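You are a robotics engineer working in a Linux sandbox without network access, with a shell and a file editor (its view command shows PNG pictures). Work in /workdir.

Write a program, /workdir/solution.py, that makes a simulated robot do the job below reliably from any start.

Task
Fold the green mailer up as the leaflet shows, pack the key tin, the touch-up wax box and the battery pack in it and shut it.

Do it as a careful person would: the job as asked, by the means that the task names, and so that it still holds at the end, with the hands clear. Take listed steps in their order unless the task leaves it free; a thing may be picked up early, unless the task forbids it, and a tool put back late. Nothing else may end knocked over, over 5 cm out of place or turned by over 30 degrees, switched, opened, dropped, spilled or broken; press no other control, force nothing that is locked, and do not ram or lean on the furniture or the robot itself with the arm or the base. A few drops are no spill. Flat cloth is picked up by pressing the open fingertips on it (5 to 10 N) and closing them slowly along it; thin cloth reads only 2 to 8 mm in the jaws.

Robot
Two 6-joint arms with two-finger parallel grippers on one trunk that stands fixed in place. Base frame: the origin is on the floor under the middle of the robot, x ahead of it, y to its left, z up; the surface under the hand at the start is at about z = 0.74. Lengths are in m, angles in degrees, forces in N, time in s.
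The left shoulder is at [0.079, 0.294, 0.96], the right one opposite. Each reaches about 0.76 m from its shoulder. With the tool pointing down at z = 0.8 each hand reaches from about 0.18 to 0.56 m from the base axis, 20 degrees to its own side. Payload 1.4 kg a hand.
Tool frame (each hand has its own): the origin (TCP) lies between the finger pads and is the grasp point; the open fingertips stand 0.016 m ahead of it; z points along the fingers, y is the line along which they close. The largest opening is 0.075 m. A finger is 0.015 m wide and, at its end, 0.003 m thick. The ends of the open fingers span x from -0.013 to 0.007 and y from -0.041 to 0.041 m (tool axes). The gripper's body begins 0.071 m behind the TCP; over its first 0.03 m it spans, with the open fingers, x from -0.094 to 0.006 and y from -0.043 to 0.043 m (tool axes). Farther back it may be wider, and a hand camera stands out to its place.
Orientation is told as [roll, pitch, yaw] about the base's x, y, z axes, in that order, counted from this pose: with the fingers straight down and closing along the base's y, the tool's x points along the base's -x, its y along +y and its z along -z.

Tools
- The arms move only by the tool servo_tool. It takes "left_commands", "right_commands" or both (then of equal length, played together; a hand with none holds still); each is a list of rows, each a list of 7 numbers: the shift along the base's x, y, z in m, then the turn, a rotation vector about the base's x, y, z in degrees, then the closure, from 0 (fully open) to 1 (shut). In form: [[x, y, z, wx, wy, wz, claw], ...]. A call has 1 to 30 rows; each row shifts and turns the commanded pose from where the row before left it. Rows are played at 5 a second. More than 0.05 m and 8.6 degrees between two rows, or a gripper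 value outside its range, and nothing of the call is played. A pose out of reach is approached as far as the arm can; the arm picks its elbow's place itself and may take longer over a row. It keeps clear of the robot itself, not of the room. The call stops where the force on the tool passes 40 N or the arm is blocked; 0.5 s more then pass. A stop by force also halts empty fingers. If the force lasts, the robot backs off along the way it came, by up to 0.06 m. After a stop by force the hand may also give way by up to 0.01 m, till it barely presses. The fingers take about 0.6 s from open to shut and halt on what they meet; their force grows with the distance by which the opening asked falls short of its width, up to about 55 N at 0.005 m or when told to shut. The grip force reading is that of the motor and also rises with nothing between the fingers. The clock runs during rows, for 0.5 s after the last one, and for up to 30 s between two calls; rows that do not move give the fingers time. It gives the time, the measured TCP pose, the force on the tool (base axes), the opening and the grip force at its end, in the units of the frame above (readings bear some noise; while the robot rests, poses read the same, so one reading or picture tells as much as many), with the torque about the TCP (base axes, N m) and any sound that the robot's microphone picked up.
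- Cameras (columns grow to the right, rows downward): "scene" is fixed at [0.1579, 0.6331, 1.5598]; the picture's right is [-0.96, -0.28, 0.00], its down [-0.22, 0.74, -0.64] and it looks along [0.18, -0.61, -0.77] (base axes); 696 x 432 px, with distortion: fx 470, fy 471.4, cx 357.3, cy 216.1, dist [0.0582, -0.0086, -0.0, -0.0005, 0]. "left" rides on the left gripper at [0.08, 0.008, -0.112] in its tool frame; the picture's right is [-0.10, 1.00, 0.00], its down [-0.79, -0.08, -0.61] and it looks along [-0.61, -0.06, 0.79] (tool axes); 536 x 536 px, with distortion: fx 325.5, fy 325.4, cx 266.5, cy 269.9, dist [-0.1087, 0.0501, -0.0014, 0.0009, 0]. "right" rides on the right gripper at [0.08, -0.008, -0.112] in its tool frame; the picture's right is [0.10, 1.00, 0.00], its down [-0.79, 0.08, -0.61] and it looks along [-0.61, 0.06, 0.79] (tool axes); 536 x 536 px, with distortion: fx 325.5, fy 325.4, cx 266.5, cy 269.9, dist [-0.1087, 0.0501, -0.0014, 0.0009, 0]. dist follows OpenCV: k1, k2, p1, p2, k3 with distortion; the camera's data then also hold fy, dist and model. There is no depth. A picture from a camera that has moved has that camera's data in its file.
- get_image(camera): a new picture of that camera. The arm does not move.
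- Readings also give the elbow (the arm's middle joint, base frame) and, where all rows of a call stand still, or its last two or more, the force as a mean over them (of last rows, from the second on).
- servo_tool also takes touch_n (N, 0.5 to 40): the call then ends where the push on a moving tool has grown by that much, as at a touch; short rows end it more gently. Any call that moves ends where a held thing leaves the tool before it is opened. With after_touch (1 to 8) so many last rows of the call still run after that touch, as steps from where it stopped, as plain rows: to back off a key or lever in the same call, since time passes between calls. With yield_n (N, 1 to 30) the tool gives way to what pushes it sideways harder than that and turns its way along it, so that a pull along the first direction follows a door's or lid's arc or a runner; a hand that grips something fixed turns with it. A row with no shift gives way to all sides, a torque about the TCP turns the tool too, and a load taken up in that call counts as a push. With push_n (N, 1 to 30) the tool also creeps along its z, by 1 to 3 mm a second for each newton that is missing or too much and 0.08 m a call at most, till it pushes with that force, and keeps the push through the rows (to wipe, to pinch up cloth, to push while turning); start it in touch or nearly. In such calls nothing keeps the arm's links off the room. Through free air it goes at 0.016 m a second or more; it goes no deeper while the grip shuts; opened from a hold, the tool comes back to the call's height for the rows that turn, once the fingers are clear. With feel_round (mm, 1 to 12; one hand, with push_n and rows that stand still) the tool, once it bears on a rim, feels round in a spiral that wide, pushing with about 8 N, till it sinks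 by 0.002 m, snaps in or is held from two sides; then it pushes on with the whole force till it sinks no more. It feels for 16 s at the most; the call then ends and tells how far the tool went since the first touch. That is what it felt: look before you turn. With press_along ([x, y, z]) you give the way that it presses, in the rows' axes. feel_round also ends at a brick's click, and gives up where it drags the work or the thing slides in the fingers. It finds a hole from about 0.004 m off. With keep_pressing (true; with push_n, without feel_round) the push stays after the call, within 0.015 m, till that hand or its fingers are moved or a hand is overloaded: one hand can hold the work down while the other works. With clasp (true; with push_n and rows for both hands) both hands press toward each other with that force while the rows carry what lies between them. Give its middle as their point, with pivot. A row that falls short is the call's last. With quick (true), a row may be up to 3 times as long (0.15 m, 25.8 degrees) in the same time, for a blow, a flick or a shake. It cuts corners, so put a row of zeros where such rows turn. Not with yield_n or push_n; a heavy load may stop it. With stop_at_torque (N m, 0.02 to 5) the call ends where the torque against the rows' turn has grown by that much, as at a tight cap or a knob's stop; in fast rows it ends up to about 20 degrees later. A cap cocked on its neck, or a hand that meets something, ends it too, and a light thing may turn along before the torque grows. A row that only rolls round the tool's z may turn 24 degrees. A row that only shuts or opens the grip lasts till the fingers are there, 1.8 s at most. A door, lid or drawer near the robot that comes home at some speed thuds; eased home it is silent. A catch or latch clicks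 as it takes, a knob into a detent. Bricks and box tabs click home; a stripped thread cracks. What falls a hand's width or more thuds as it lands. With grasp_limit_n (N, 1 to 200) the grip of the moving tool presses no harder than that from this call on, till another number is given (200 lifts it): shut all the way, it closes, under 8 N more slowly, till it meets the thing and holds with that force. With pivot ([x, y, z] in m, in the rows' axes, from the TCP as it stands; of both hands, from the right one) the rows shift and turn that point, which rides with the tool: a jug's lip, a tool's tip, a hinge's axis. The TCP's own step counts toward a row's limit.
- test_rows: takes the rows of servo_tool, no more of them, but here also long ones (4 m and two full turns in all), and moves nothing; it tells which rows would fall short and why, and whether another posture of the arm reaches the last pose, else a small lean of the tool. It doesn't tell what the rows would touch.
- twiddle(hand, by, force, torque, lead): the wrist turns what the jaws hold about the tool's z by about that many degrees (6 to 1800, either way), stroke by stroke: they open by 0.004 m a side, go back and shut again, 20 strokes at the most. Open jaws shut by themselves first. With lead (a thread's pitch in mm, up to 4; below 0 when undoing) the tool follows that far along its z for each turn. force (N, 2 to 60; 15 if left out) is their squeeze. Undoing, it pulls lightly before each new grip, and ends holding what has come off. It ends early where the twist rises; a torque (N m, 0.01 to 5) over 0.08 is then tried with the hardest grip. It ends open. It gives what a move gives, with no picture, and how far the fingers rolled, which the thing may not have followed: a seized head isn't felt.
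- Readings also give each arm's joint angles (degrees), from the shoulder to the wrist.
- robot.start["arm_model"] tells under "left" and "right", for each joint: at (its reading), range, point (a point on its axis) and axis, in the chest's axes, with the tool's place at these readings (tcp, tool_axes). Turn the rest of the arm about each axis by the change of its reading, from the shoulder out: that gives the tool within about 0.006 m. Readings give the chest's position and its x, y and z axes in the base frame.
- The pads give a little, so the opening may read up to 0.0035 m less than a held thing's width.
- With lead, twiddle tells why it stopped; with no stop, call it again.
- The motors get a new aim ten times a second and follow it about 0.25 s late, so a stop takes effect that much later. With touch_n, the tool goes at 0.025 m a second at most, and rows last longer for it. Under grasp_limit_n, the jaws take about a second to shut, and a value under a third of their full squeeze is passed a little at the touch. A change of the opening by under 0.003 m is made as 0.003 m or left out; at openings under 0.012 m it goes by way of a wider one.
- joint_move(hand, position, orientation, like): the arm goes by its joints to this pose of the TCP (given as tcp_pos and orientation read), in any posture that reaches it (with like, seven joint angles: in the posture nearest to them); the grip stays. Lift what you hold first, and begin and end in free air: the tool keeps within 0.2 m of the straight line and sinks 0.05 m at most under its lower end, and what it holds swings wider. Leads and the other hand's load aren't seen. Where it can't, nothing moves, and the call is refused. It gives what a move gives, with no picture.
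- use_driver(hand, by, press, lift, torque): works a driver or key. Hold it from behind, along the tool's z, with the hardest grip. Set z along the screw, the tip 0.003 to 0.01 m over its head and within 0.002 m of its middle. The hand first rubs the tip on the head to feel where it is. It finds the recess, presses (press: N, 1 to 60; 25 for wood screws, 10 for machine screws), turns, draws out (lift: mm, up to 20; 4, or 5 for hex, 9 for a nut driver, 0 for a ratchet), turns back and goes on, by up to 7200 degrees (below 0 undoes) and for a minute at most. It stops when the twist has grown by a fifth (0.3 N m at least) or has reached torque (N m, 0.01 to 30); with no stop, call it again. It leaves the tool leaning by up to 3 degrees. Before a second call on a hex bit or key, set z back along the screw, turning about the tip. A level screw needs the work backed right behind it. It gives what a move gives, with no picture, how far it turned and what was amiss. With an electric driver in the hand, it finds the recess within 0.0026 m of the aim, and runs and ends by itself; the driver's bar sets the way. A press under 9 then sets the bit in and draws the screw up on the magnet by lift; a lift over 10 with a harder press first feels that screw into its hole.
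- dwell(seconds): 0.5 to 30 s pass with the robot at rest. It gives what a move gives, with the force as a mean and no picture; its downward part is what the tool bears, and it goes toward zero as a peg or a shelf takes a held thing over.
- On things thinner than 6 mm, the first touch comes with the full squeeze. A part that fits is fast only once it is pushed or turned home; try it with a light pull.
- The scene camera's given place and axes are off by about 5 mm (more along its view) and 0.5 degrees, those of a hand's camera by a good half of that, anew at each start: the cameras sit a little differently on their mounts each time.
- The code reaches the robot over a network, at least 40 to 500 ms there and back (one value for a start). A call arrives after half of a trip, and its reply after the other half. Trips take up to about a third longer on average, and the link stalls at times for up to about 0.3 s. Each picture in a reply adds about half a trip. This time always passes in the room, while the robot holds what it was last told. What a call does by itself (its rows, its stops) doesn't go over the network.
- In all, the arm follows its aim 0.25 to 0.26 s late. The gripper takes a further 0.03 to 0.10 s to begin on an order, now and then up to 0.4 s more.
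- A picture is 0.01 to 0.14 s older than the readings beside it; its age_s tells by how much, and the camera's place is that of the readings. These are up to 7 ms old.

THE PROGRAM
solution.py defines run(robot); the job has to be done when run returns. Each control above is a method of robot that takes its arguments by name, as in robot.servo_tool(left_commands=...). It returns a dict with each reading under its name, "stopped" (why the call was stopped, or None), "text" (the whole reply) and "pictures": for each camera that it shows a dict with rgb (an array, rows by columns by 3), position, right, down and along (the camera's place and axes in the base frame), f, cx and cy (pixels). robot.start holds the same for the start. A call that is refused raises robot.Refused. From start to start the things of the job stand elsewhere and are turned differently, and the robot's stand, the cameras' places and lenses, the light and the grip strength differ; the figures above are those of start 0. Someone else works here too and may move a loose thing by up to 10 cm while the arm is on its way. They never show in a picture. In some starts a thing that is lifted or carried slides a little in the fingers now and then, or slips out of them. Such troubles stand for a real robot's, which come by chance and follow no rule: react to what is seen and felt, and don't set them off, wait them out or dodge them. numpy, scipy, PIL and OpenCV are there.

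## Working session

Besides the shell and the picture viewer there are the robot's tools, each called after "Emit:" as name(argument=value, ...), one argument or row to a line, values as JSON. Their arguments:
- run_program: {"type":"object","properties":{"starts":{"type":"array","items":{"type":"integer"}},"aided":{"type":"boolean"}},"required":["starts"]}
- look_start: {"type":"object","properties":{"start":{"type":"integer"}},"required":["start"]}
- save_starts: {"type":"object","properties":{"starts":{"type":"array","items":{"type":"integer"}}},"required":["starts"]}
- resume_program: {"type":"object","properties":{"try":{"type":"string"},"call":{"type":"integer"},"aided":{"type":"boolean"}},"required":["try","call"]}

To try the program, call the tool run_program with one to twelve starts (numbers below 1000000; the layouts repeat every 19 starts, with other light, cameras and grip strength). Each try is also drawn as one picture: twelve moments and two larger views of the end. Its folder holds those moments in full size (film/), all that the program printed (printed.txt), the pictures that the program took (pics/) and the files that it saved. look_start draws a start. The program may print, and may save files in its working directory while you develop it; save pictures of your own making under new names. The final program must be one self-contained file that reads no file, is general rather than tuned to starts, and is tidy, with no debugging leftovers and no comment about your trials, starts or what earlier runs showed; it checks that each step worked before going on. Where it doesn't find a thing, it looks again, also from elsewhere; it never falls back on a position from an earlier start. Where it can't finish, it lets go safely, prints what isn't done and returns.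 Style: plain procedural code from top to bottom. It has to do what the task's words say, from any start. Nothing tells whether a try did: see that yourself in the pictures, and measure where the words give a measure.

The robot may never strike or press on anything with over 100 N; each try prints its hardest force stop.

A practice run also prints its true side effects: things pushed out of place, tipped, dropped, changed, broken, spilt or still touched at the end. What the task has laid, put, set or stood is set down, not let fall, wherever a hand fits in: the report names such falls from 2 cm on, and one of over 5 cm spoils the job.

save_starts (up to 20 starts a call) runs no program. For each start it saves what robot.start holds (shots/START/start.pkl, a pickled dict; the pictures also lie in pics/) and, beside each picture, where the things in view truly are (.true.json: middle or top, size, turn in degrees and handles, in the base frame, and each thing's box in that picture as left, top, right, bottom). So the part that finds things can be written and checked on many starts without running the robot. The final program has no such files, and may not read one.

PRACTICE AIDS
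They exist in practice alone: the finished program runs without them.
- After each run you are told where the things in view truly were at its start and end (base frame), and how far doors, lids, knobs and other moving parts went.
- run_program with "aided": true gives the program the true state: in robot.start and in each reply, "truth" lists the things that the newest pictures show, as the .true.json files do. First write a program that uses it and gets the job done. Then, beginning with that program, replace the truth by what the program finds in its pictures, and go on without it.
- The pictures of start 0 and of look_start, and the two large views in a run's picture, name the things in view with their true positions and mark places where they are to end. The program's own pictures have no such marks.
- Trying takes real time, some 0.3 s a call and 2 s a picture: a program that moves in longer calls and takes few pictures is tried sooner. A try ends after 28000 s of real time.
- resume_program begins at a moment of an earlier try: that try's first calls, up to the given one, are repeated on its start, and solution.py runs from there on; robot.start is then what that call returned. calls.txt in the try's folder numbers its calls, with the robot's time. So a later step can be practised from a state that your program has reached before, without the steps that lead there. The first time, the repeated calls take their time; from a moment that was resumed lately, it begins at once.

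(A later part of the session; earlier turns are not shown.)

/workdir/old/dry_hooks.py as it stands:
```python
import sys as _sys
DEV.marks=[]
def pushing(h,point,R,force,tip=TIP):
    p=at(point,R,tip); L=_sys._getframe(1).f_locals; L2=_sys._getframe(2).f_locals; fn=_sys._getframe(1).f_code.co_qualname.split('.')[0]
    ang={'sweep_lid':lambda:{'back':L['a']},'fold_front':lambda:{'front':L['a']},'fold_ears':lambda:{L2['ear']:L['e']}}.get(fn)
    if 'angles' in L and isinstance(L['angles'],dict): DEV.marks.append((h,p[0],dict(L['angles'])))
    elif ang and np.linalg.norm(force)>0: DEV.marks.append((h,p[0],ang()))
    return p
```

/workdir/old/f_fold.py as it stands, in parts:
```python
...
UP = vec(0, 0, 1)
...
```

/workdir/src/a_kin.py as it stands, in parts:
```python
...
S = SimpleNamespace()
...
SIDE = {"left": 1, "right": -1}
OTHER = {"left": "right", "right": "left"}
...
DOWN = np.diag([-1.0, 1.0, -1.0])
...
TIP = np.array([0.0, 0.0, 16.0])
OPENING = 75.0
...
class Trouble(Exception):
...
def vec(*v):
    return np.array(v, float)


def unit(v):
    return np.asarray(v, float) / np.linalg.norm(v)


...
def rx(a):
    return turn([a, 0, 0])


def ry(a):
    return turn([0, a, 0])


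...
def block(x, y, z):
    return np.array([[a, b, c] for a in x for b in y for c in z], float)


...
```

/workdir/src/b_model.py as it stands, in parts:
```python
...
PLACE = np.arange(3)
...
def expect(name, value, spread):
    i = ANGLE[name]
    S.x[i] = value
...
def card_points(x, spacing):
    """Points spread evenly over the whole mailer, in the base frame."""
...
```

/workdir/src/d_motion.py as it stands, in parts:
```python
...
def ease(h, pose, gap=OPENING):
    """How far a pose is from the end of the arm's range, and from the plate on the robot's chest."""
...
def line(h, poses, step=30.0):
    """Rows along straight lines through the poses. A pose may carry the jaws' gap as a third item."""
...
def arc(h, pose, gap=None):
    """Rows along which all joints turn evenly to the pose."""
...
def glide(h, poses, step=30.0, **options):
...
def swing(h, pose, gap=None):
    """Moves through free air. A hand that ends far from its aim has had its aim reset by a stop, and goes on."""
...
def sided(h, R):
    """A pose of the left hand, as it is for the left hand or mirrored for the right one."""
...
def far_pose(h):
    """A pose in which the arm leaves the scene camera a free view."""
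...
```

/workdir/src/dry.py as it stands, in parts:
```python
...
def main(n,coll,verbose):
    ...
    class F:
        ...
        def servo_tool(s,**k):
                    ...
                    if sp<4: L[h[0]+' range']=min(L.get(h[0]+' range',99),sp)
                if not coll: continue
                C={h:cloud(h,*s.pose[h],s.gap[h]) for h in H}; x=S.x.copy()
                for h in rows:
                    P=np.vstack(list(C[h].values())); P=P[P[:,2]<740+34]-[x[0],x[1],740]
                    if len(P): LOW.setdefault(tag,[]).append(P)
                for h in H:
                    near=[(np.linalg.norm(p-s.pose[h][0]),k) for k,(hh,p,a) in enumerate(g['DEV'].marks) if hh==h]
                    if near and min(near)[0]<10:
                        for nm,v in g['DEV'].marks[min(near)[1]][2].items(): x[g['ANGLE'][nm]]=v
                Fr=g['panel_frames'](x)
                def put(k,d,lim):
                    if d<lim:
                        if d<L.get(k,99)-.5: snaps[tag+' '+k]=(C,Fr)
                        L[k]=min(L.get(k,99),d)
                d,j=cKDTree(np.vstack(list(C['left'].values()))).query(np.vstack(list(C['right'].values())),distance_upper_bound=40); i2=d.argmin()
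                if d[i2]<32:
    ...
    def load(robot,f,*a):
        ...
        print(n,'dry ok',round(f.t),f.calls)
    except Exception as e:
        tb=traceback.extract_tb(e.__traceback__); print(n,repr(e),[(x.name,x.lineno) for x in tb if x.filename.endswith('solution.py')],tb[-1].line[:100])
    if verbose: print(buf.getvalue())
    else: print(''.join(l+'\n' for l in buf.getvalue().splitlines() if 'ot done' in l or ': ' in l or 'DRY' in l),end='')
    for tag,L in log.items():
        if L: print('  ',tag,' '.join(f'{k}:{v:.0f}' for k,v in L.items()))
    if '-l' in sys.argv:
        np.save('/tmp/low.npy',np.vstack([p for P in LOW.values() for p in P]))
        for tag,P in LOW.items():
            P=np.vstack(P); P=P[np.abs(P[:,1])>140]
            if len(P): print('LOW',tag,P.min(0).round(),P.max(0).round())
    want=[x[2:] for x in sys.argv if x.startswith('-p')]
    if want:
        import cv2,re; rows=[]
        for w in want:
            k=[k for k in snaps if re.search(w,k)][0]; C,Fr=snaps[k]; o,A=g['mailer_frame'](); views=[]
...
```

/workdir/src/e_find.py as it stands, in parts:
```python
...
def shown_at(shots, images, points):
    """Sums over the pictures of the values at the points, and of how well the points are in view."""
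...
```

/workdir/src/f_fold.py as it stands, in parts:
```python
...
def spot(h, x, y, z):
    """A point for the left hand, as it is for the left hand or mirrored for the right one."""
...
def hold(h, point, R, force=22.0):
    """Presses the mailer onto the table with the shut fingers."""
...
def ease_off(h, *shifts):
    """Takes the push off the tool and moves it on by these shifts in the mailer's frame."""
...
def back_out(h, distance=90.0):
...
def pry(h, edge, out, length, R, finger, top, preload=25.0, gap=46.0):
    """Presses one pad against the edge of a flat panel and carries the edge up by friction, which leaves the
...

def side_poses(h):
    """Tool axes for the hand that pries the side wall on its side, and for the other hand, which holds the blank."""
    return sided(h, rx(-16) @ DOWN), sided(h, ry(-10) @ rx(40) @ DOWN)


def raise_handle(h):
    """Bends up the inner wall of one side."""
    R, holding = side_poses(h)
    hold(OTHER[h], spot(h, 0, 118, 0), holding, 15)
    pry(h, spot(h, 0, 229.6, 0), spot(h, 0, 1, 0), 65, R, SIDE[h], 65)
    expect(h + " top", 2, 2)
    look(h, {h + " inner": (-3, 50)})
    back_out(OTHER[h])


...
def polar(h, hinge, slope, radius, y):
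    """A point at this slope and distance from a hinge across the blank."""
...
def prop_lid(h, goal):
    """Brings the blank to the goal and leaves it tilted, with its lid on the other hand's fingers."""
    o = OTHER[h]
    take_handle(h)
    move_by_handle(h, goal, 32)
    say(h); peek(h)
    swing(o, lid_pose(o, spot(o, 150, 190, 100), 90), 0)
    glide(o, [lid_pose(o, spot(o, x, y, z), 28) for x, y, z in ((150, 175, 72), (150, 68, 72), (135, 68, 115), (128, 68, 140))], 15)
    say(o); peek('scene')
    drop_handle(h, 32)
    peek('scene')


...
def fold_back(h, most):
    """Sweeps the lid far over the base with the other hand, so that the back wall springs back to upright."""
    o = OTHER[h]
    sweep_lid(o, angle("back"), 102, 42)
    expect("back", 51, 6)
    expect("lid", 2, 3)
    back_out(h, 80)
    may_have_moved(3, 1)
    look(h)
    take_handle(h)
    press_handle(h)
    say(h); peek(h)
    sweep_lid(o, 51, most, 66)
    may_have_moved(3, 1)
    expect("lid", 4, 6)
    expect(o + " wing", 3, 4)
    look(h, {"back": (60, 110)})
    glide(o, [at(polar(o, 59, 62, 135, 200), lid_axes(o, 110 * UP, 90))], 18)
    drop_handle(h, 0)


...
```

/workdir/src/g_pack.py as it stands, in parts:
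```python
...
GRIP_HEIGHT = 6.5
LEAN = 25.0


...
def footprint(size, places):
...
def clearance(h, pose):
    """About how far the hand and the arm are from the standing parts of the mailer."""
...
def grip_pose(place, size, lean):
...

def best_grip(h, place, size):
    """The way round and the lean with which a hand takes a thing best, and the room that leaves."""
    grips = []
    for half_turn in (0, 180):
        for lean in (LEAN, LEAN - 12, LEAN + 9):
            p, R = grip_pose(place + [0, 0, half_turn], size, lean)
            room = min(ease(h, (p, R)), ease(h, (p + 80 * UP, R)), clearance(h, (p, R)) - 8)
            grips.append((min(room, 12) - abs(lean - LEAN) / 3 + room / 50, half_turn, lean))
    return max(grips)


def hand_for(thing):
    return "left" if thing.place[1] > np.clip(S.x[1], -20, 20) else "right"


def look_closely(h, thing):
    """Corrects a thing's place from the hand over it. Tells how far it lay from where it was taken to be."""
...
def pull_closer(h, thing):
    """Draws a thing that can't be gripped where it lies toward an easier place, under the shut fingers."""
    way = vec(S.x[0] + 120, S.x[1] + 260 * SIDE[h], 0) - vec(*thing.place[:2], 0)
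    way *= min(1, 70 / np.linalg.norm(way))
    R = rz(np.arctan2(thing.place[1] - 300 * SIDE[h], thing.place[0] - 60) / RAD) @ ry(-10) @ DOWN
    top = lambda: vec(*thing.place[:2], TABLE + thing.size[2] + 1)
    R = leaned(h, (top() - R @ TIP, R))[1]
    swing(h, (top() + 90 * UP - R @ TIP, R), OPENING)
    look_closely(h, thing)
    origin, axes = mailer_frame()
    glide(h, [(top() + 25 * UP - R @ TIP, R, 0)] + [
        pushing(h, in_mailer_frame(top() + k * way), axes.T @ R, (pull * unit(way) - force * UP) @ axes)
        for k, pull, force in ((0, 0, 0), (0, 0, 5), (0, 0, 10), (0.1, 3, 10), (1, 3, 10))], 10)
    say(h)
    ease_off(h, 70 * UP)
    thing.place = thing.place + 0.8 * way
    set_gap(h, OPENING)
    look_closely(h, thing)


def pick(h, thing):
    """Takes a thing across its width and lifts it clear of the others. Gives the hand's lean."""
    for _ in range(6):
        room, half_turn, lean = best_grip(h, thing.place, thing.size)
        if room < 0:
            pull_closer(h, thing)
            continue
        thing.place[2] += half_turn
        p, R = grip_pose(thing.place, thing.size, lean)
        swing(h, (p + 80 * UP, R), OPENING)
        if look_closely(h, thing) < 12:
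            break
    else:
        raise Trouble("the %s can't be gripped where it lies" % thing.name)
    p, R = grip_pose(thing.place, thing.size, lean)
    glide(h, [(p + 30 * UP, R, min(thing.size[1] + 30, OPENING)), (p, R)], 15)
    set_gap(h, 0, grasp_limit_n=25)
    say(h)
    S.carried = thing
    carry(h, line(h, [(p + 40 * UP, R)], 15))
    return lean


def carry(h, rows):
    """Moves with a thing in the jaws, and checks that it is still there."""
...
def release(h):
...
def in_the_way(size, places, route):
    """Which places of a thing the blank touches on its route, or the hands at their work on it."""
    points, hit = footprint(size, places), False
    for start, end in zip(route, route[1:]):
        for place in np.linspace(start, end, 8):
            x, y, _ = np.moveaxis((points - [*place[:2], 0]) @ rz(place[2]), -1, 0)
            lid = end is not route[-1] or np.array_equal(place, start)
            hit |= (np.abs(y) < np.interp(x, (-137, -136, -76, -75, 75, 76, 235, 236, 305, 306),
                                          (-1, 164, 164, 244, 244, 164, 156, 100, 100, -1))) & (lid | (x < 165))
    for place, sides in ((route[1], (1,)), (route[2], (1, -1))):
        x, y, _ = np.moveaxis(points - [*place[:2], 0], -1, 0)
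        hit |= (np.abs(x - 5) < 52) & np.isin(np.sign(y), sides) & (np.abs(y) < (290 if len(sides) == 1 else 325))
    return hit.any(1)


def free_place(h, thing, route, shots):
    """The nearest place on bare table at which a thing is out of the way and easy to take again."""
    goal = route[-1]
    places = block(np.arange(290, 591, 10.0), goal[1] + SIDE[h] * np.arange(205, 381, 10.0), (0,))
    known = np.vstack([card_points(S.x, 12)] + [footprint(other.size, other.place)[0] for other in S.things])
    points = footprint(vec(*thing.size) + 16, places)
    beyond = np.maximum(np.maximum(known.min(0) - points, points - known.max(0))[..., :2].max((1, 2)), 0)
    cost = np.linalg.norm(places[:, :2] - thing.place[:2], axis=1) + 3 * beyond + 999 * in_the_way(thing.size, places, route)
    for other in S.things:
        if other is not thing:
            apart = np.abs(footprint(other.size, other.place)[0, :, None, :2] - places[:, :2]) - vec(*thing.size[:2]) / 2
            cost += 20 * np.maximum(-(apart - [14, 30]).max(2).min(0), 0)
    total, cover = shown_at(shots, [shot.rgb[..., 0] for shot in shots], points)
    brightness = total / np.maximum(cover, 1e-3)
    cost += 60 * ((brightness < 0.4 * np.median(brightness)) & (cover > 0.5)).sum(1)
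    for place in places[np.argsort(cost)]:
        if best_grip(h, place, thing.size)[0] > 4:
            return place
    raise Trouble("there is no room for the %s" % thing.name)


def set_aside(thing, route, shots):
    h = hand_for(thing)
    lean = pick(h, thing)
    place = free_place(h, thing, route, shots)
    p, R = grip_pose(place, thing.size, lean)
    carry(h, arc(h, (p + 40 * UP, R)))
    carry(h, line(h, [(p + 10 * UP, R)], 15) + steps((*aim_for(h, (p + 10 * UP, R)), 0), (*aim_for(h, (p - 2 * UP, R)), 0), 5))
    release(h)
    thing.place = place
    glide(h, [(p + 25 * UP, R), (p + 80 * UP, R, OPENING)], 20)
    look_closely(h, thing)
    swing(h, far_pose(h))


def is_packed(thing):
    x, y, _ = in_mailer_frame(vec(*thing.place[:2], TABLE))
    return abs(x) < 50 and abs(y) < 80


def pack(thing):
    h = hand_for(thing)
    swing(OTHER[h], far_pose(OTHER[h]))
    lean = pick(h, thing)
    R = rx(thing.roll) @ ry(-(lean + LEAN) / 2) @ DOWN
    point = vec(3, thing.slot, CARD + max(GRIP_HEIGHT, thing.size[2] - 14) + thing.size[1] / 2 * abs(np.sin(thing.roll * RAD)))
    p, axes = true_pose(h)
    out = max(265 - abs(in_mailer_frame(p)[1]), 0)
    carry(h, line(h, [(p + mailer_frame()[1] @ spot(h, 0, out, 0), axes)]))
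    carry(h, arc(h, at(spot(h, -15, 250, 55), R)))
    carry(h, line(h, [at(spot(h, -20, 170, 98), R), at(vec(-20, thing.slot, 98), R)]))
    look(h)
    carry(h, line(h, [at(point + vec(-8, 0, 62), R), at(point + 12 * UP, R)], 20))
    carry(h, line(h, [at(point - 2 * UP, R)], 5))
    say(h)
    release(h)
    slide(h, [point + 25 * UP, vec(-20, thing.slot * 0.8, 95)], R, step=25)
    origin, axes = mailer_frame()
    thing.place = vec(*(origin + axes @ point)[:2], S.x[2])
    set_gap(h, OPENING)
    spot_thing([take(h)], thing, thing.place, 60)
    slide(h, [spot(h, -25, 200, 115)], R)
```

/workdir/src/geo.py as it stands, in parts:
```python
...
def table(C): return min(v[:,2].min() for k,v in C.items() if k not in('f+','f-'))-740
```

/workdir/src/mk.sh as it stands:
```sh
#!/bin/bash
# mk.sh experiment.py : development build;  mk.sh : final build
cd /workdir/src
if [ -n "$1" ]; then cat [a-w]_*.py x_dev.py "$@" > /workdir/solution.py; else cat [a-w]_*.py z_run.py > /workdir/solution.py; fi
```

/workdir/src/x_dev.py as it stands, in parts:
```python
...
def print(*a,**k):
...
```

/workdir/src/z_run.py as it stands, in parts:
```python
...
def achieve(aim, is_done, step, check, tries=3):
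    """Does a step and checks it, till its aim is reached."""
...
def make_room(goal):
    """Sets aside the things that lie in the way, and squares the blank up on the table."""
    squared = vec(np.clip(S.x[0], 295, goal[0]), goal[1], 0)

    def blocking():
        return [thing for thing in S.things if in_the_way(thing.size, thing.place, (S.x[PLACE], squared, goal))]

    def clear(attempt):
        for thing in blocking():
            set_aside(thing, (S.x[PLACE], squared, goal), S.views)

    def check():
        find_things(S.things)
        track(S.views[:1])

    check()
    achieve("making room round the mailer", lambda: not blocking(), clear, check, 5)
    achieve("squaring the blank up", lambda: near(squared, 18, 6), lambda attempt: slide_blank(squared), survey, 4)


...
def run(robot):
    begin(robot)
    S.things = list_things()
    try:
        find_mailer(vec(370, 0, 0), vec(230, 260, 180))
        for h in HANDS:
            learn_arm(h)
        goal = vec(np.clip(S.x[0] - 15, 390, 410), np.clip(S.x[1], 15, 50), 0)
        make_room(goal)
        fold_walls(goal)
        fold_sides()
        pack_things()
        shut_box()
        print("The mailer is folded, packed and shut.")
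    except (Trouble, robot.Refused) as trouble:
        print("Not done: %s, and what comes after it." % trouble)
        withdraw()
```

```bash
cd /workdir/src; python3 - <<'E'
import numpy as np
L=np.load('/tmp/low.npy')
for z in (16,19,22,26):
    P=L[(L[:,2]<z)&(np.abs(L[:,1])>245)]; print(z,P.min(0).round(),P.max(0).round())
s=open('g_pack.py').read()
s=s.replace('''LEAN = 25.0
''','''PACKING_LEANS = (25, 14, 34)
ALL_LEANS = PACKING_LEANS + (0, 45, -12, -24)
''')
old=s[s.index('def best_grip'):s.index('def hand_for')]
s=s.replace(old,'''def room_for(h, place, size, lean):
    p, R = grip_pose(place, size, lean)
    return min(ease(h, (p, R)), ease(h, (p + 80 * UP, R)), clearance(h, (p, R)) - 8)


def best_grip(h, place, size, leans):
    """The room that the best grip on a thing leaves the hand, with that grip's way round and lean."""
    grips = [(room_for(h, place + [0, 0, half_turn], size, lean), half_turn, lean) for half_turn in (0, 180) for lean in leans]
    return max(grips, key=lambda grip: min(grip[0], 9) + grip[0] / 50 - abs(grip[2] - 25) / 10)


''')
s=s.replace('''    swing(h, (top() + 90 * UP - R @ TIP, R), OPENING)''','''    swing(h, (top() - R @ [0, 0, 120], R), OPENING)''')
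s=s.replace("glide(h, [(top() + 25 * UP - R @ TIP, R, 0)] + [","glide(h, [(top() + 15 * UP - R @ [0, 0, 35], R, 0)] + [")
s=s.replace("    ease_off(h, 70 * UP)\n    thing.place","    back_out(h)\n    thing.place")
s=s.replace("way *= min(1, 70 / np.linalg.norm(way))","way = unit(way + [-1, 0, 0]) * 65")
s=s.replace('''def pick(h, thing):''','''def pick(h, thing, leans):''').replace('''best_grip(h, thing.place, thing.size)
        if room < 0:''','''best_grip(h, thing.place, thing.size, leans)
        if room < 3:''')
old=s[s.index('def free_place'):s.index('def is_packed')]
s=s.replace(old,'''def free_place(h, thing, lean, route):
    """The nearest place on bare table at which a thing is out of the way and easy to take again."""
    places = block(np.arange(330, 591, 10.0), route[-1][1] + SIDE[h] * np.arange(205, 381, 10.0), (0,))
    points = footprint(vec(*thing.size) + 16, places)
    beyond = np.maximum(S.table.min(0) - points, points - S.table.max(0))[..., :2].max((1, 2))
    cost = np.linalg.norm(places[:, :2] - thing.place[:2], axis=1) + 6 * np.maximum(beyond, 0)
    cost += 2000 * in_the_way(thing.size, places, route)
    for other in S.things:
        if other is not thing:
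            apart = np.abs(footprint(other.size, other.place)[0, :, None, :2] - places[:, :2]) - vec(*thing.size[:2]) / 2
            cost += 40 * np.maximum(-(apart - [14, 30]).max(2).min(0), 0)
    total, cover = shown_at(S.views, [shot.rgb[..., 0] for shot in S.views], points)
    brightness = total / np.maximum(cover, 1e-3)
    cost += 60 * ((brightness < 0.35 * np.median(brightness)) & (cover > 0.9)).sum(1)
    for place in places[np.argsort(cost)]:
        if min(room_for(h, place, thing.size, a) for a in (lean, 25)) > 6:
            return place
    raise Trouble("there is no room for the %s" % thing.name)


def set_aside(thing, route):
    h = hand_for(thing)
    lean = pick(h, thing, ALL_LEANS)
    place = free_place(h, thing, lean, route)
    p, R = grip_pose(place, thing.size, lean)
    carry(h, arc(h, (p + 40 * UP, R)))
    carry(h, line(h, [(p + z * UP, R) for z in (25, 12, 6, 2, -2)]))
    release(h)
    thing.place = place
    glide(h, [(p + 25 * UP, R), (p + 80 * UP, R, OPENING)], 20)
    look_closely(h, thing)


''')
s=s.replace('''    lean = pick(h, thing)
    R = rx(thing.roll) @ ry(-(lean + LEAN) / 2) @ DOWN''','''    if best_grip(h, thing.place, thing.size, PACKING_LEANS)[0] < 5:
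        set_aside(thing, [S.x[PLACE]])
    lean = pick(h, thing, PACKING_LEANS)
    R = rx(thing.roll) @ ry(-(lean + 25) / 2) @ DOWN''')
s=s.replace('''    points, hit = footprint(size, places), False
''','''    points = footprint(size, places)
    hit = np.zeros(points.shape[:2], bool)
''')
old=s[s.index('    for place, sides in ((route[1]'):s.index('    return hit.any(1)')]
s=s.replace(old,'''    for place, right in zip(route[1:], (0, -305)):
        x, y, _ = np.moveaxis(points - [*place[:2], 0], -1, 0)
        hit |= (np.abs(x - 8) < 48) & (right < y) & (y < 305)
''')
open('g_pack.py','w').write(s)
s=open('z_run.py').read()
s=s.replace("set_aside(thing, (S.x[PLACE], squared, goal), S.views)","set_aside(thing, (S.x[PLACE], squared, goal))")
s=s.replace('''    check()
    achieve("making''','''    check()
    S.table = np.vstack([card_points(S.x, 12)] + [footprint(thing.size, thing.place)[0] for thing in S.things])
    achieve("making''')
s=s.replace("np.clip(S.x[0] - 15, 390, 410), np.clip(S.x[1], 15, 50)","np.clip(S.x[0] - 15, 390, 405), np.clip(S.x[1], 20, 50)")
open('z_run.py','w').write(s)
s=open('f_fold.py').read()
s=s.replace("spot(o, 150, 190, 100)","spot(o, 140, 182, 100)").replace("((150, 175, 72), (150, 68, 72)","((142, 175, 72), (148, 68, 72)").replace("polar(o, 59, 62, 135, 200)","polar(o, 59, 62, 135, 185)")
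open('f_fold.py','w').write(s)
E
./mk.sh z_run.py; time python3 dry.py all 2>&1 | cut -c1-150
```

```text
16 [  -6. -255.   10.] [ 30. 255.  16.]
19 [  -6. -260.   10.] [ 40. 260.  19.]
22 [  -6. -285.   10.] [211. 268.  22.]
26 [  -6. -331.   10.] [211. 331.  26.]
0 dry ok 515 251
DRY aside tou [ 475. -162.   -1.] [ 490. -215.    0.]
DRY aside bat [ 265. -217.   80.] [ 500. -155.    0.]
1 dry ok 539 259
DRY aside bat [ 559. -300.  115.] [ 570. -265.    0.]
DRY pull tou [ 633. -272.  -86.] [ 583. -257.  -86.]
DRY pull tou [ 583. -257.  -86.] [ 533. -243.  -86.]
DRY aside tou [ 633. -272.  -86.] [ 530. -195.    0.]
2 dry ok 497 244
DRY aside key [283. 321. 159.] [350. 361.   0.]
DRY aside bat [ 311. -276.  158.] [ 350. -269.    0.]
3 dry ok 509 245
DRY aside tou [ 478. -200.   99.] [ 510. -225.    0.]
DRY aside key [ 537.  262. -125.] [520. 265.   0.]
4 dry ok 511 245
DRY aside key [389. 256.  -6.] [530. 245.   0.]
DRY aside bat [ 558. -108.  126.] [ 590. -185.    0.]
5 dry ok 512 245
DRY aside key [561. 175. -81.] [560. 225.   0.]
DRY aside tou [ 254. -253.  150.] [ 450. -315.    0.]
6 dry ok 492 235
DRY aside key [649. 240. -57.] [590. 239.   0.]
7 dry ok 505 245
DRY aside key [444. 263. -27.] [510. 265.   0.]
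DRY aside bat [ 281. -386.  176.] [ 350. -355.    0.]
8 dry ok 518 251
DRY aside key [437. 300.  98.] [510. 295.   0.]
DRY aside tou [ 473. -161.   15.] [ 520. -165.    0.]
9 dry ok 484 228
10 dry ok 509 245
DRY aside key [493. 276.  50.] [490. 285.   0.]
DRY aside tou [ 393. -243. -107.] [ 490. -275.    0.]
11 dry ok 511 245
DRY aside tou [ 592. -139.   19.] [ 580. -185.    0.]
DRY aside bat [ 508. -135.   75.] [ 500. -185.    0.]
12 dry ok 518 251
DRY aside key [425. 297.  59.] [500. 295.   0.]
DRY aside bat [ 340. -290. -138.] [ 350. -305.    0.]
13 dry ok 524 250
DRY pull key [701. 202. -72.] [657. 229. -72.]
DRY pull key [657. 229. -72.] [612. 256. -72.]
DRY aside key [701. 202. -72.] [590. 255.   0.]
14 dry ok 518 251
DRY aside bat [ 332. -146.  -42.] [ 520. -195.    0.]
DRY aside tou [ 583. -169.  126.] [ 430. -175.    0.]
15 dry ok 491 234
16 dry ok 523 249
DRY aside key [462. 174.  67.] [510. 225.   0.]
DRY pull tou [ 586. -296.   82.] [ 544. -265.   82.]
DRY aside tou [ 586. -296.   82.] [ 550. -265.    0.]
17 dry ok 501 243
DRY aside bat [ 334. -269. -168.] [ 350. -285.    0.]
18 dry ok 514 251
DRY aside tou [ 470. -107.  175.] [ 510. -155.    0.]
DRY aside bat [ 427. -229. -115.] [ 480. -225.    0.]
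real	0m46.593s
user	0m46.347s
sys	0m0.349s
```

```bash
cd /workdir/src; sed -i "s/if near and min(near)\[0\]<10:/if near and min(near)[0]<10 and any(w in tag for w in('sweep','fold_front','fold_ears','press_ear','wrap','shut','lower')):/" dry.py; python3 dry.py 0,13,14,5 -c 2>&1 | grep -v "DRY\|lock_side\|hold_lid\|release_lid\|>wrap\|press_ear\|raise_side\|let_go\|sweep_lid\|pry" | cut -c1-190
```

```text
0 dry ok 515 251
   raise_handle>hover[swing(h, at(point + vec(-30, 0, 95] l.body~r.wrist:6 l.f-~r.wrist:19
   <lambda>>raise_handle[hold(OTHER[h], spot(h, 0, 118, 0),] l.f-~r.wrist:23 r.cam/plate:1
   raise_handle>back_out[glide(h, [(p + 2 * UP, R), (p + 10] r.cam/plate:9
   raise_back>prop_lid[glide(o, [lid_pose(o, spot(o, x, y] r.body/table:20
   roll_first_side>back_out[glide(h, [(p + 2 * UP, R), (p + 10] l.wrist~r.wrist:24
   pack>carry[thing, done = S.carried, play({h: ] l.wrist/flap:3 l.body/lid:7 r.body/lid:-1 r.body/flap:3 r.wrist/flap:-0
   pack>release[set_gap(h, S.carried.size[1] + 8)] l.body/lid:7 l.wrist/flap:4 r.body/lid:-1 r.wrist/flap:0
   <lambda>>pack[slide(h, [point + 25 * UP, vec(-20] l.body/lid:6 l.wrist/flap:3 r.body/lid:-1 r.wrist/flap:-1 r.body/flap:5
   <lambda>>shift_box[glide(h, poses, 12)] r.body/lid:1 r.body/Rwin:0 r.wrist/flap:4
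   <lambda>>shut_lid[glide(o, [at(spot(o, x, 22, z), R)] l.body~r.body:25
   <lambda>>shut_lid[play({h: line(h, [lid_push(h, a, 7] l.body~r.body:23
   shut_lid>ease_off[glide(h, [(p, R)] + [(p + mailer_f] l.body~r.body:24 l.body/flap:8
13 dry ok 524 250
   raise_handle>hover[swing(h, at(point + vec(-30, 0, 95] l.body~r.wrist:26 l.f-~r.wrist:31
   raise_back>prop_lid[glide(o, [lid_pose(o, spot(o, x, y] r.body/table:20
   roll_first_side>back_out[glide(h, [(p + 2 * UP, R), (p + 10] l.wrist~r.wrist:26
   set_aside>carry[thing, done = S.carried, play({h: ] l.cam/table:20
   set_aside>release[set_gap(h, S.carried.size[1] + 8)] l.cam/table:20
   pack>carry[thing, done = S.carried, play({h: ] l.wrist/flap:3 l.body/lid:7 r.body/lid:7
   pack>release[set_gap(h, S.carried.size[1] + 8)] l.body/lid:7 l.wrist/flap:3 r.body/lid:7
   <lambda>>pack[slide(h, [point + 25 * UP, vec(-20] l.body/lid:6 l.wrist/flap:2 r.body/lid:7
   <lambda>>shift_box[glide(h, poses, 12)] r.body/lid:-1 r.body/flap:5 r.body/Rwin:-1 r.wrist/flap:-0
   <lambda>>shut_lid[glide(o, [at(spot(o, x, 22, z), R)] l.body~r.body:25
   <lambda>>shut_lid[play({h: line(h, [lid_push(h, a, 7] l.body~r.body:23
   shut_lid>ease_off[glide(h, [(p, R)] + [(p + mailer_f] l.body~r.body:24
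14 dry ok 518 251
   raise_handle>hover[swing(h, at(point + vec(-30, 0, 95] l.body~r.wrist:26 l.f-~r.wrist:31
   raise_back>prop_lid[glide(o, [lid_pose(o, spot(o, x, y] r.body/table:20
   roll_first_side>back_out[glide(h, [(p + 2 * UP, R), (p + 10] l.wrist~r.wrist:26
   pack>carry[thing, done = S.carried, play({h: ] r.body/lid:7
   pack>release[set_gap(h, S.carried.size[1] + 8)] r.body/lid:7
   <lambda>>pack[slide(h, [point + 25 * UP, vec(-20] r.body/lid:6
   <lambda>>shift_box[glide(h, poses, 12)] r.body/lid:-0 r.body/flap:5 r.body/Rwin:-0 r.wrist/flap:-1
   <lambda>>shut_lid[glide(o, [at(spot(o, x, 22, z), R)] l.body~r.body:25
   <lambda>>shut_lid[play({h: line(h, [lid_push(h, a, 7] l.body~r.body:23
   shut_lid>ease_off[glide(h, [(p, R)] + [(p + mailer_f] l.body~r.body:24
5 dry ok 512 245
   raise_handle>hover[swing(h, at(point + vec(-30, 0, 95] l.body~r.wrist:16 l.f-~r.wrist:23
   raise_back>prop_lid[glide(o, [lid_pose(o, spot(o, x, y] r.body/table:20
   roll_first_side>back_out[glide(h, [(p + 2 * UP, R), (p + 10] l.wrist~r.wrist:18
   pack>carry[thing, done = S.carried, play({h: ] l.body/lid:7 l.wrist/flap:5 r.body/lid:7 r.wrist/flap:7
   pack>release[set_gap(h, S.carried.size[1] + 8)] l.body/lid:7 l.wrist/flap:5 r.body/lid:7 r.wrist/flap:7
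   <lambda>>pack[slide(h, [point + 25 * UP, vec(-20] l.body/lid:6 l.wrist/flap:5 r.body/lid:6 r.wrist/flap:7
   <lambda>>shut_lid[glide(o, [at(spot(o, x, 22, z), R)] l.body~r.body:25
   <lambda>>shut_lid[play({h: line(h, [lid_push(h, a, 7] l.body~r.body:23
   shut_lid>ease_off[glide(h, [(p, R)] + [(p + mailer_f] l.body~r.body:24 l.body/flap:8
```

```bash
cd /workdir/src; python3 - <<'E'
s=open('g_pack.py').read()
s=s.replace("PACKING_LEANS = (25, 14, 34)\nALL_LEANS = PACKING_LEANS + (0, 45, -12, -24)","PACKING_LEANS = (27, 18, 35)\nALL_LEANS = PACKING_LEANS + (8, 45, -4, -16, -26)")
s=s.replace("abs(grip[2] - 25)","abs(grip[2] - 27)").replace("(lean, 25))","(lean, 27))").replace("ry(-(lean + 25) / 2)","ry(-max(lean, 26))").replace("point = vec(3, thing.slot","point = vec(2, thing.slot")
open('g_pack.py','w').write(s)
s=open('f_fold.py').read()
old=s[s.index('def side_poses'):s.index('    expect(h + " top", 2, 2)\n    look')]
s=s.replace(old,'''def raise_handle(h):
    """Bends up the inner wall of one side, while the other hand holds the blank next to it."""
    swing(h, far_pose(h))
    hold(OTHER[h], spot(h, 16, 118, 0), sided(h, ry(-5) @ rx(40) @ DOWN), 15)
    pry(h, spot(h, 0, 229.6, 0), spot(h, 0, 1, 0), 65, sided(h, rx(-16) @ DOWN), SIDE[h], 65)
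''')
open('f_fold.py','w').write(s)
E
./mk.sh z_run.py; python3 dry.py 0,4,12 -c 2>&1 | grep  "dry\|handle\|pry\|slide_bl\|learn\|survey\|wide" | cut -c1-190
```

```text
0 dry ok 518 252
   raise_handle>pry[slide(h, path, R, tip)] l.f-~r.body:24
   pry>ease_off[glide(h, [(p, R)] + [(p + mailer_f] l.f-~r.body:24
4 dry ok 516 246
   raise_handle>pry[slide(h, path, R, tip)] l.f-~r.body:24
   pry>ease_off[glide(h, [(p, R)] + [(p + mailer_f] l.f-~r.body:24
12 dry ok 522 252
   raise_handle>pry[slide(h, path, R, tip)] l.f-~r.body:24
   pry>ease_off[glide(h, [(p, R)] + [(p + mailer_f] l.f-~r.body:24
```

Emit:
run_program(
  starts=[3,18],
  aided=true,
)

```text
start 3: the program ran to its end; ended at 363 s after 202 calls; force stops 0; side effects: none; picture: runs/059_start3/film.png
truly, at the start (base frame, m): green mailer middle [0.325, -0.006, 0.741], turned -79.0 degrees; key tin middle [0.537, 0.262, 0.748], turned -125.0 degrees; green mailer inside top [0.329, -0.005, 0.743], turned -79.0 degrees; touch-up wax box middle [0.478, -0.2, 0.748], turned 99.0 degrees; battery pack middle [0.559, -0.153, 0.749], turned -157.0 degrees; green mailer left back ear middle [0.39, 0.13, 0.741], turned to 0.0 degrees (shut 90.0, open 0.0); green mailer left wall top middle [0.294, 0.156, 0.741], turned to 0.0 degrees (shut 90.0, open 0.0); green mailer left inner wall middle [0.287, 0.19, 0.741], turned to 0.0 degrees (shut 90.0, open 0.0); green mailer left outer wall middle [0.3, 0.122, 0.741], turned to -0.0 degrees (shut 90.0, open 0.0); green mailer left lid wing middle [0.481, 0.136, 0.741], turned to 0.0 degrees (shut 90.0, open 0.0); green mailer left front ear middle [0.215, 0.096, 0.741], turned to -0.0 degrees (shut 90.0, open 0.0); green mailer back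 wall middle [0.414, 0.011, 0.741], turned to -0.0 degrees (shut 90.0, open 0.0); green mailer lid middle [0.501, 0.028, 0.741], turned to -0.0 degrees (shut 90.0, open 0.0); green mailer front wall middle [0.236, -0.023, 0.741], turned to 0.0 degrees (shut 90.0, open 0.0); green mailer tuck flap middle [0.585, 0.044, 0.741], turned to -0.0 degrees (shut 90.0, open 0.0); green mailer right back ear middle [0.435, -0.108, 0.741], turned to 0.0 degrees (shut 90.0, open 0.0)
truly, at the end (base frame, m): green mailer middle [0.348, 0.033, 0.741], turned -110.0 degrees; key tin middle [0.537, 0.262, 0.748], turned -125.0 degrees; green mailer inside top [0.352, 0.032, 0.743], turned -110.0 degrees; touch-up wax box middle [0.516, -0.223, 0.748], turned 2.0 degrees; battery pack middle [0.559, -0.153, 0.749], turned -157.0 degrees; green mailer right lid wing middle [0.415, -0.109, 0.85], turned to 1.3 degrees (shut 90.0, open 0.0); green mailer tuck flap middle [0.489, -0.019, 0.926], turned to -0.8 degrees (shut 90.0, open 0.0); green mailer left front ear middle [0.344, 0.14, 0.777], turned to 80.4 degrees (shut 90.0, open 0.0); green mailer right back ear middle [0.36, -0.08, 0.78], turned to 73.4 degrees (shut 90.0, open 0.0); green mailer lid middle [0.454, -0.006, 0.849], turned to 0.2 degrees (shut 90.0, open 0.0); green mailer front wall middle [0.286, 0.056, 0.772], turned to 76.6 degrees (shut 90.0, open 0.0); green mailer right front ear middle [0.236, -0.053, 0.769], turned to -22.2 degrees (shut 90.0, open 0.0); green mailer right outer wall middle [0.303, -0.089, 0.742], turned to 0.1 degrees (shut 90.0, open 0.0); green mailer right wall top middle [0.291, -0.122, 0.742], turned to 0.0 degrees (shut 90.0, open 0.0); green mailer left back ear middle [0.431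, 0.113, 0.78], turned to 71.5 degrees (shut 90.0, open 0.0); green mailer right inner wall middle [0.279, -0.154, 0.742], turned to 0.0 degrees (shut 90.0, open 0.0)
truly, parts that move: green mailer left back ear turns from 90 (shut) to 0 (open) degrees: 0 at the start, -19.3 to 137.6 on the way, 71.5 at the end; green mailer left wall top turns from 90 (shut) to 0 (open) degrees: 0 at the start, -0.4 to 9.2 on the way, 2 at the end; green mailer left inner wall turns from 90 (shut) to 0 (open) degrees: 0 at the start, 0 to 64.6 on the way, 29.3 at the end; green mailer left outer wall turns from 90 (shut) to 0 (open) degrees: -0 at the start, -0.6 to 2.9 on the way, 0.1 at the end; green mailer left lid wing turns from 90 (shut) to 0 (open) degrees: 0 at the start, 0 to 0.1 on the way, 0.1 at the end; green mailer left front ear turns from 90 (shut) to 0 (open) degrees: -0 at the start, -48.1 to 155 on the way, 80.4 at the end; green mailer back wall turns from 90 (shut) to 0 (open) degrees: -0 at the start, -0.4 to 146.5 on the way, 63.5 at the end; green mailer lid turns from 90 (shut) to 0 (open) degrees: -0 at the start, -0 to 7.2 on the way, 0.2 at the end

start 18: the program ran to its end; ended at 290 s after 152 calls; force stops 0; side effects: none; picture: runs/059_start18/film.png
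truly, at the start (base frame, m): green mailer middle [0.29, 0.095, 0.741], turned -95.0 degrees; key tin middle [0.507, 0.317, 0.748], turned -162.0 degrees; green mailer inside top [0.294, 0.095, 0.743], turned -95.0 degrees; touch-up wax box middle [0.47, -0.107, 0.748], turned 175.0 degrees; battery pack middle [0.427, -0.229, 0.749], turned -115.0 degrees; green mailer right wall top middle [0.277, -0.069, 0.741], turned to 0.0 degrees (shut 90.0, open 0.0); green mailer right outer wall middle [0.28, -0.034, 0.741], turned to -0.0 degrees (shut 90.0, open 0.0); green mailer left back ear middle [0.389, 0.209, 0.741], turned to 0.0 degrees (shut 90.0, open 0.0); green mailer right back ear middle [0.369, -0.033, 0.741], turned to 0.0 degrees (shut 90.0, open 0.0); green mailer right inner wall middle [0.274, -0.103, 0.741], turned to 0.0 degrees (shut 90.0, open 0.0); green mailer left wall top middle [0.303, 0.26, 0.741], turned to 0.0 degrees (shut 90.0, open 0.0); green mailer left outer wall middle [0.3, 0.225, 0.741], turned to -0.0 degrees (shut 90.0, open 0.0); green mailer left inner wall middle [0.306, 0.294, 0.741], turned to 0.0 degrees (shut 90.0, open 0.0); green mailer left lid wing middle [0.478, 0.191, 0.741], turned to 0.0 degrees (shut 90.0, open 0.0); green mailer right front ear middle [0.192, -0.018, 0.741], turned to -0.0 degrees (shut 90.0, open 0.0); green mailer right lid wing middle [0.461, -0.029, 0.741], turned to 0.0 degrees (shut 90.0, open 0.0)
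truly, at the end (base frame, m): green mailer middle [0.358, 0.021, 0.741], turned -113.0 degrees; key tin middle [0.507, 0.317, 0.748], turned -162.0 degrees; green mailer inside top [0.362, 0.02, 0.743], turned -113.0 degrees; touch-up wax box middle [0.507, -0.167, 0.748], turned 178.0 degrees; battery pack middle [0.473, -0.234, 0.749], turned 179.0 degrees; green mailer right lid wing middle [0.375, -0.106, 0.862], turned to 1.3 degrees (shut 90.0, open 0.0); green mailer tuck flap middle [0.413, -0.002, 0.946], turned to -0.0 degrees (shut 90.0, open 0.0); green mailer left lid wing middle [0.461, 0.097, 0.862], turned to 0.1 degrees (shut 90.0, open 0.0); green mailer lid middle [0.418, -0.004, 0.861], turned to 13.1 degrees (shut 90.0, open 0.0); green mailer left front ear middle [0.339, 0.16, 0.77], turned to -17.8 degrees (shut 90.0, open 0.0); green mailer right back ear middle [0.376, -0.117, 0.77], turned to -14.2 degrees (shut 90.0, open 0.0); green mailer front wall middle [0.299, 0.046, 0.772], turned to 80.1 degrees (shut 90.0, open 0.0); green mailer right front ear middle [0.245, -0.061, 0.77], turned to -17.8 degrees (shut 90.0, open 0.0); green mailer right wall top middle [0.294, -0.13, 0.742], turned to 0.1 degrees (shut 90.0, open 0.0); green mailer right outer wall middle [0.307, -0.098, 0.742], turned to 0.0 degrees (shut 90.0, open 0.0); green mailer right inner wall middle [0.28, -0.162, 0.742], turned to 0.1 degrees (shut 90.0, open 0.0)
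truly, parts that move: green mailer right wall top turns from 90 (shut) to 0 (open) degrees: 0 at the start, 0 to 0.1 on the way, 0.1 at the end; green mailer right outer wall turns from 90 (shut) to 0 (open) degrees: -0 at the start, -0.1 to 0.1 on the way, 0 at the end; green mailer left back ear turns from 90 (shut) to 0 (open) degrees: 0 at the start, -28.5 to 0.2 on the way, -14.2 at the end; green mailer right back ear turns from 90 (shut) to 0 (open) degrees: 0 at the start, -28.5 to 0.1 on the way, -14.2 at the end; green mailer right inner wall turns from 90 (shut) to 0 (open) degrees: 0 at the start, 0 to 0.1 on the way, 0.1 at the end; green mailer left wall top turns from 90 (shut) to 0 (open) degrees: 0 at the start, -0.9 to 7.9 on the way, 1.1 at the end; green mailer left outer wall turns from 90 (shut) to 0 (open) degrees: -0 at the start, -3 to 2.2 on the way, 0 at the end; green mailer left inner wall turns from 90 (shut) to 0 (open) degrees: 0 at the start, 0 to 70.2 on the way, 32.9 at the end
```

```bash
cd /workdir/runs; cut -c1-175 059_start3/log.txt | grep -v "^  TRUE  $" | head -130
```

```text
 #1 slr t6 278/346 d[ 5 -6  0] box[324  -5  10] T[325 -6 11] 
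 #2 l t9 166/197 d[-4 -1 -6] box[329  -7  10] T[325 -6 11] 
 #3 l t12 126/158 d[-1  1 -1] box[329  -8  10] T[325 -6 11] 
 #4 l t14 137/147 d[ 1 -1 -1] box[331  -8  10] T[325 -6 11] 
 #5 l t16 138/185 d[-1  2  0] box[331  -8  10] T[325 -6 11] 
 #6 l t19 84/108 d[1 2 0] box[331  -9  10] T[325 -6 11] 
 #7 l t21 73/113 d[ 0  1 -1] box[332  -9  10] T[325 -6 11] 
 #8 r t28 139/158 d[ 3 -5  2] box[329 -12  10] T[325 -6 11] 
 #9 r t30 152/176 d[ 2 -2  0] box[327 -13   9] T[325 -6 11] 
 #10 r t32 131/157 d[2 0 0] box[327 -13   9] T[325 -6 11] 
 #11 r t35 139/158 d[-2 -2 -1] box[327 -13   9] T[325 -6 11] 
 #12 r t38 122/144 d[ 1 -1  0] box[327 -13   9] T[325 -6 11] 
 #13 r t40 38/51 d[ 0 -1 -1] box[327 -13   9] T[325 -6 11] 
    key [541 251  54] 0.75 0.66 [ 537  262 -125]
    tou [ 475 -205   97] 0.52 0.68 [ 478 -200   99]
    tou [ 475 -205   97] 0.52 0.68 [ 478 -200   99]
    bat [ 559 -167   20] 0.65 [ 559 -153 -157]
 #14 s t48 46/49 d[0 0 0] box[327 -13  10] T[325 -6 11] 
    tou [ 474 -212  -83] 0.62 0.85 [ 478 -200   99]
    tou [ 474 -212  -83] 0.62 0.85 [ 478 -200   99]
   r t57 aim[ 111.9 -221.     6.5] at[ 111.8 -222.     7.2] F[ 1. -0.  1.] gap31.3
    tou [ 513 -236    2] 0.52 0.63 [ 516 -223    2]
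    key [ 880 -395   44] 0.46 0.45 [ 537  262 -125]
    key [542 251  54] 0.80 0.69 [ 537  262 -125]
    tou [ 514 -235    0] 0.48 0.54 [ 516 -223    2]
    tou [ 514 -235    1] 0.48 0.54 [ 516 -223    2]
    bat [ 558 -167   20] 0.72 [ 559 -153 -157]
    tou [ 514 -235    1] 0.44 0.61 [ 516 -223    2]
    tou [ 515 -235    1] 0.45 0.61 [ 516 -223    2]
    tou [ 515 -235    2] 0.45 0.62 [ 516 -223    2]
    tou [ 515 -235    1] 0.45 0.62 [ 516 -223    2]
 #15 s t82 40/46 d[0 0 0] box[327 -13  10] T[325 -6 11] 
== DONE making room round the mailer t 81.7 call 57
 #16 l t85 135/160 d[0 1 2] box[327 -13  10] T[325 -6 11] 
   l t89 aim[29.5 89.3 -4.2] at[37.  77.6  3.1] F[ 1.  0. 12.] gap0.0
 #17 r t90 93/120 d[ 0 -1 -1] box[327 -11   9] T[325 -6 11] 
   r t93 aim[ 28.3 -84.2  -4. ] at[ 35.1 -76.4   2. ] F[-1. -2. 11.] gap0.0
   l t96 aim[33.  94.6 -5.1] at[33.1 74.1  2.9] F[-4. -4.  7.] gap0.0
   r t96 aim[ 24.6 -78.1  -2.4] at[ 38.1 -82.5   2.8] F[ 5. -5. 12.] gap0.0
 #18 lr t99 445/492 d[14 15  0] box[327   7   6] T[324 12 7] 
== DONE squaring the blank up t 99.0 call 68
 #19 r t105 75/90 d[ 2  0 -3] box[327   6   6] T[324 12 7] 
   r t108 aim[  6.   92.  -23.7] at[ 12.6 113.2   0.1] F[ 2.  2. 12.] gap0.0
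 #20 l t112 44/57 d[3 1 0] box[325   4   6] T[324 12 7] 
   l t114 aim[  0.  234.6  -4. ] at[  0.7 235.3  -0.6] F[-1.  2. 12.] gap46.2
   l t116 aim[  0.  204.6  -1. ] at[ -0.5 227.8  -0.5] F[-0. 10. 13.] gap46.8
   l t121 aim[  0.  167.1  58.9] at[ -1.7 184.3  58.4] F[0. 6. 7.] gap46.5
  TRUE  Linn=65 Ltop=7 x=325 y=10 yaw=8
 #21 l t123 63/85 d[2 1 0] box[326   3   7] T[325 10 8] Linn=31
 #22 lr t128 437/483 d[-2  0  0] box[328   4   7] T[325 10 8] Linn=30
== DONE bending a side up to hold it by t 127.6 call 85
   l t142 aim[ -9.2 173.3  91.2] at[-13.9 170.3  89.7] F[ 3. -0.  0.] gap2.5
  TRUE  Linn=55 x=367 y=17 yaw=2 tilt=30
   r t150 aim[128. -68. 140.] at[128.  -69.2 137.1] F[ 5.  1. -3.] gap0.0
  TRUE  Lout=3 Ltop=9 Rwin=2 x=365 yaw=0
  TRUE  Linn=30 Lout=0 Ltop=2 x=363 y=20 yaw=-6 tilt=26
   l t160 aim[-116.5   46.7   -8.8] at[-91.6  33.    2.7] F[ 0. -2. 18.] gap0.0
  TRUE  back=6 front=37 lid=2 Rwin=10 x=373 y=22 yaw=2 tilt=37
   r t165 aim[-34.4 -68.  235.1] at[-32.3 -69.2 234.2] F[ 6. -0. -1.] gap0.0
  TRUE  front=81 lid=4 Rwin=5 x=335 tilt=81
  TRUE  back=1 front=35 lid=1 Rwin=2 x=373 tilt=34
   l t176 aim[-57.4  71.3 -21.4] at[-17.3  47.2   0.4] F[ 1. -0. 17.] gap0.0
  108 r t179 aim[ 18.1 -59.4 117.2] at[ 22.8 -59.7 119.8] F[3. 0. 2.] gap0.0
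  TRUE  back=105 lid=5 x=385 y=19 yaw=-3 tilt=0
 #23 l t184 86/99 d[-3  6  0] box[388  13  -4] T[385 19 -3] Rwin=2
   l t200 aim[ 22.4 193.7  -5.4] at[ 20.9 169.3  13.5] F[ 1. -1. 20.] gap3.4
  TRUE  back=51 Linn=59 Ltop=-0 lid=1 x=380 y=12
  161 r t207 aim[ -3.4 -86.8  -1.4] at[ -0.3 -61.7  27.9] F[  3. -10.  30.] gap0.0
  TRUE  back=146 Lbe=-19 Rbe=-19
 #24 l t211 17/24 d[ 3 -4  0] box[386  17  -3] T[378 12 -5] back=88/77 Lbe=-0/-10 Ltop=20/0 Linn=45/59 Rbe=-0/-10
 #25 lr t220 319/433 d[  8 -17   0] box[351  29 -18] T[349 36 -17] front=35 back=76 lid=3/1 Lbe=-0/-10 Rbe=-0/-10
== DONE raising the back wall t 220.5 call 128
 #26 r t225 113/149 d[ 1 -1  0] box[350  29 -18] T[349 36 -17] Lbe=-0/-10 Rbe=-0/-10
   r t228 aim[  -5.7 -102.4  -24.7] at[ 21.5 -63.4  -1.8] F[-2. -4. 26.] gap0.0
 #27 l t231 73/90 d[0 0 1] box[351  28 -18] T[349 36 -17] Lbe=-0/-10 Rbe=-0/-10
  159 l t239 aim[-8.5 60.6 18.1] at[ 1.1 46.6 30.4] F[-5.  1. 16.] gap29.5
  TRUE  back=75 front=153 Lbe=-10 Lfe=-48 Ltop=2 Rbe=-10 Rfe=-48 x=356 y=37 yaw=-20
 #28 l t243 62/145 d[-19  -8   0] box[367  25 -22] T[356 37 -20] front=108/80 Lfe=0/-23 Rfe=0/-23 Rbe=-0/-10
 #29 lr t249 262/491 d[ 7  0 -1] box[363  25 -21] T[356 37 -20] front=78/80 Lfe=0/-23 Rfe=0/-23 Rbe=-0/-10
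== DONE raising the front wall t 248.6 call 141
 #30 l t252 151/254 d[4 0 0] box[362  26 -21] T[356 37 -20] Lfe=0/-23 Lbe=-0/-10
   l t256 aim[-39.2  53.9 -16.1] at[-8.7 42.7 -0. ] F[-1.  0. 24.] gap0.0
 !! 258.3 None {'right hand out of reach, approached as far as the arm can': "row 1 (row 1: the arm would meet the robot's body; short by 0.013 m and 0.0 degrees)"}
 !! 259.3 None {'right hand out of reach, approached as far as the arm can': "row 1 (row 1: the arm would meet the robot's body; short by 0.01 m and 0.0 degrees)"}
   r t259 aim[ -83.6 -169.5   76.2] at[ -83.6 -169.5   76.2] F[-0. -0.  2.] gap0.0
  TRUE  front=80 Lfe=-23 Rfe=-23
 #31 r t265 111/218 d[ 2 -4 -2] box[363  26 -21] T[356 37 -20] Lfe=0/-23 Lbe=-0/-10 Rfe=75/-23
   r t274 aim[ 39.7 -55.5  44.6] at[ 38.6 -56.5  44.4] F[-3. -4.  1.] gap0.0
  TRUE  back=62 Rbe=141
  TRUE  Rbe=74
 #32 r t278 70/235 d[1 1 1] box[362  26 -21] T[356 37 -20] back=75/63 Lfe=0/-23 Lbe=-0/-9 Rbe=82/74
 #33 lr t284 244/531 d[2 1 0] box[361  25 -21] T[356 37 -20] Lfe=0/-23 Rfe=75/-23 Rbe=73
== DONE folding the right ears in t 283.8 call 162
 #34 r t289 129/241 d[ 0 -1  0] box[360  25 -21] T[356 37 -20] back=75/63 Lfe=0/-23 Rfe=75/-23
   r t292 aim[-18.4 -72.8 -14.7] at[ -3.2 -46.    1.7] F[-3. -2. 26.] gap0.0
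   l t302 aim[-45.9  58.6  34.5] at[-45.9  59.5  34. ] F[ 4.  2. -1.] gap0.0
  TRUE  front=76 Lfe=155 Linn=30
  TRUE  Lfe=81
 #35 l t306 45/142 d[ 4 -2  0] box[356  29 -22] T[357 37 -20] back=75/63 Lfe=80 Rfe=75/-23
folding the left ears in: a place is out of the left hand's reach
 !! 311.1 None {'right hand out of reach, approached as far as the arm can': "row 4 (row 4: the arm would meet the robot's body; short by 0.011 m and 0.0 degrees)"}
 #36 lr t314 252/484 d[ 5 12  0] box[346  19 -21] T[351 30 -20] Lfe=78/80 Lbe=-7 Rfe=75/-22
 #37 r t320 119/261 d[-7  0  3] box[349  19 -21] T[351 30 -20] back=75/63 Rfe=75/-22
 !! 323.6 None {'right hand out of reach, approached as far as the arm can': "row 10 (row 10: the arm would meet the robot's body; short by 0.011 m and 2.0 degrees)"}
   r t324 aim[ -0.4 -44.5   5.3] at[ -0.4 -44.5   5.3] F[-3. -1. 24.] gap0.0
   l t334 aim[45.3 57.3 43.4] at[43.3 55.2 42.7] F[-5.  2.  2.] gap0.0
  TRUE  Lbe=138 x=352 y=30
  TRUE  back=64 Lbe=72
 #38 l t338 49/257 d[-4 -4 -1] box[353  23 -22] T[352 30 -20] back=75/64 Lbe=64/72 Rfe=75/-22
 !! 340.0 None {'right hand out of reach, approached as far as the arm can': "row 2 (row 2: the arm would meet the robot's body; short by 0.022 m and 0.0 degrees)"}
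 #39 lr t344 273/509 d[3 6 0] box[346  19 -21] T[351 29 -20] Lfe=76/80 Lbe=71 Rfe=66/-22
== DONE folding the left ears in t 343.5 call 192
 #40 l t348 101/238 d[-4 -1  1] box[346  18 -21] T[351 29 -20] back=75/64 Lfe=77/80 Rfe=66/-22
   l t351 aim[-35.5  52.4 -13.1] at[-6.5 41.1  2.1] F[-4. -1. 25.] gap0.0
 !! 354.1 None {'right hand out of reach, approached as far as the arm can': "row 10 (row 10: the arm would meet the robot's body; short by 0.02 m and 6.0 degrees)"}
 !! 355.0 None {'right hand out of reach, approached as far as the arm can': "row 1 (row 1: the arm would meet the robot's body; short by 0.004 m and 7.0 degrees)"}
locking the right side: a place is out of the right hand's reach
 !! 359.9 None {'right hand out of reach, approached as far as the arm can': "row 7 (row 7: the arm would meet the robot's body; short by 0.014 m and 0.0 degrees)"}
 #41 lr t362 262/451 d[ 5 -4  0] box[343  23 -21] T[348 33 -20] Rfe=67/-22 Rout=1
Not done: locking the right side, and what comes after it.
```

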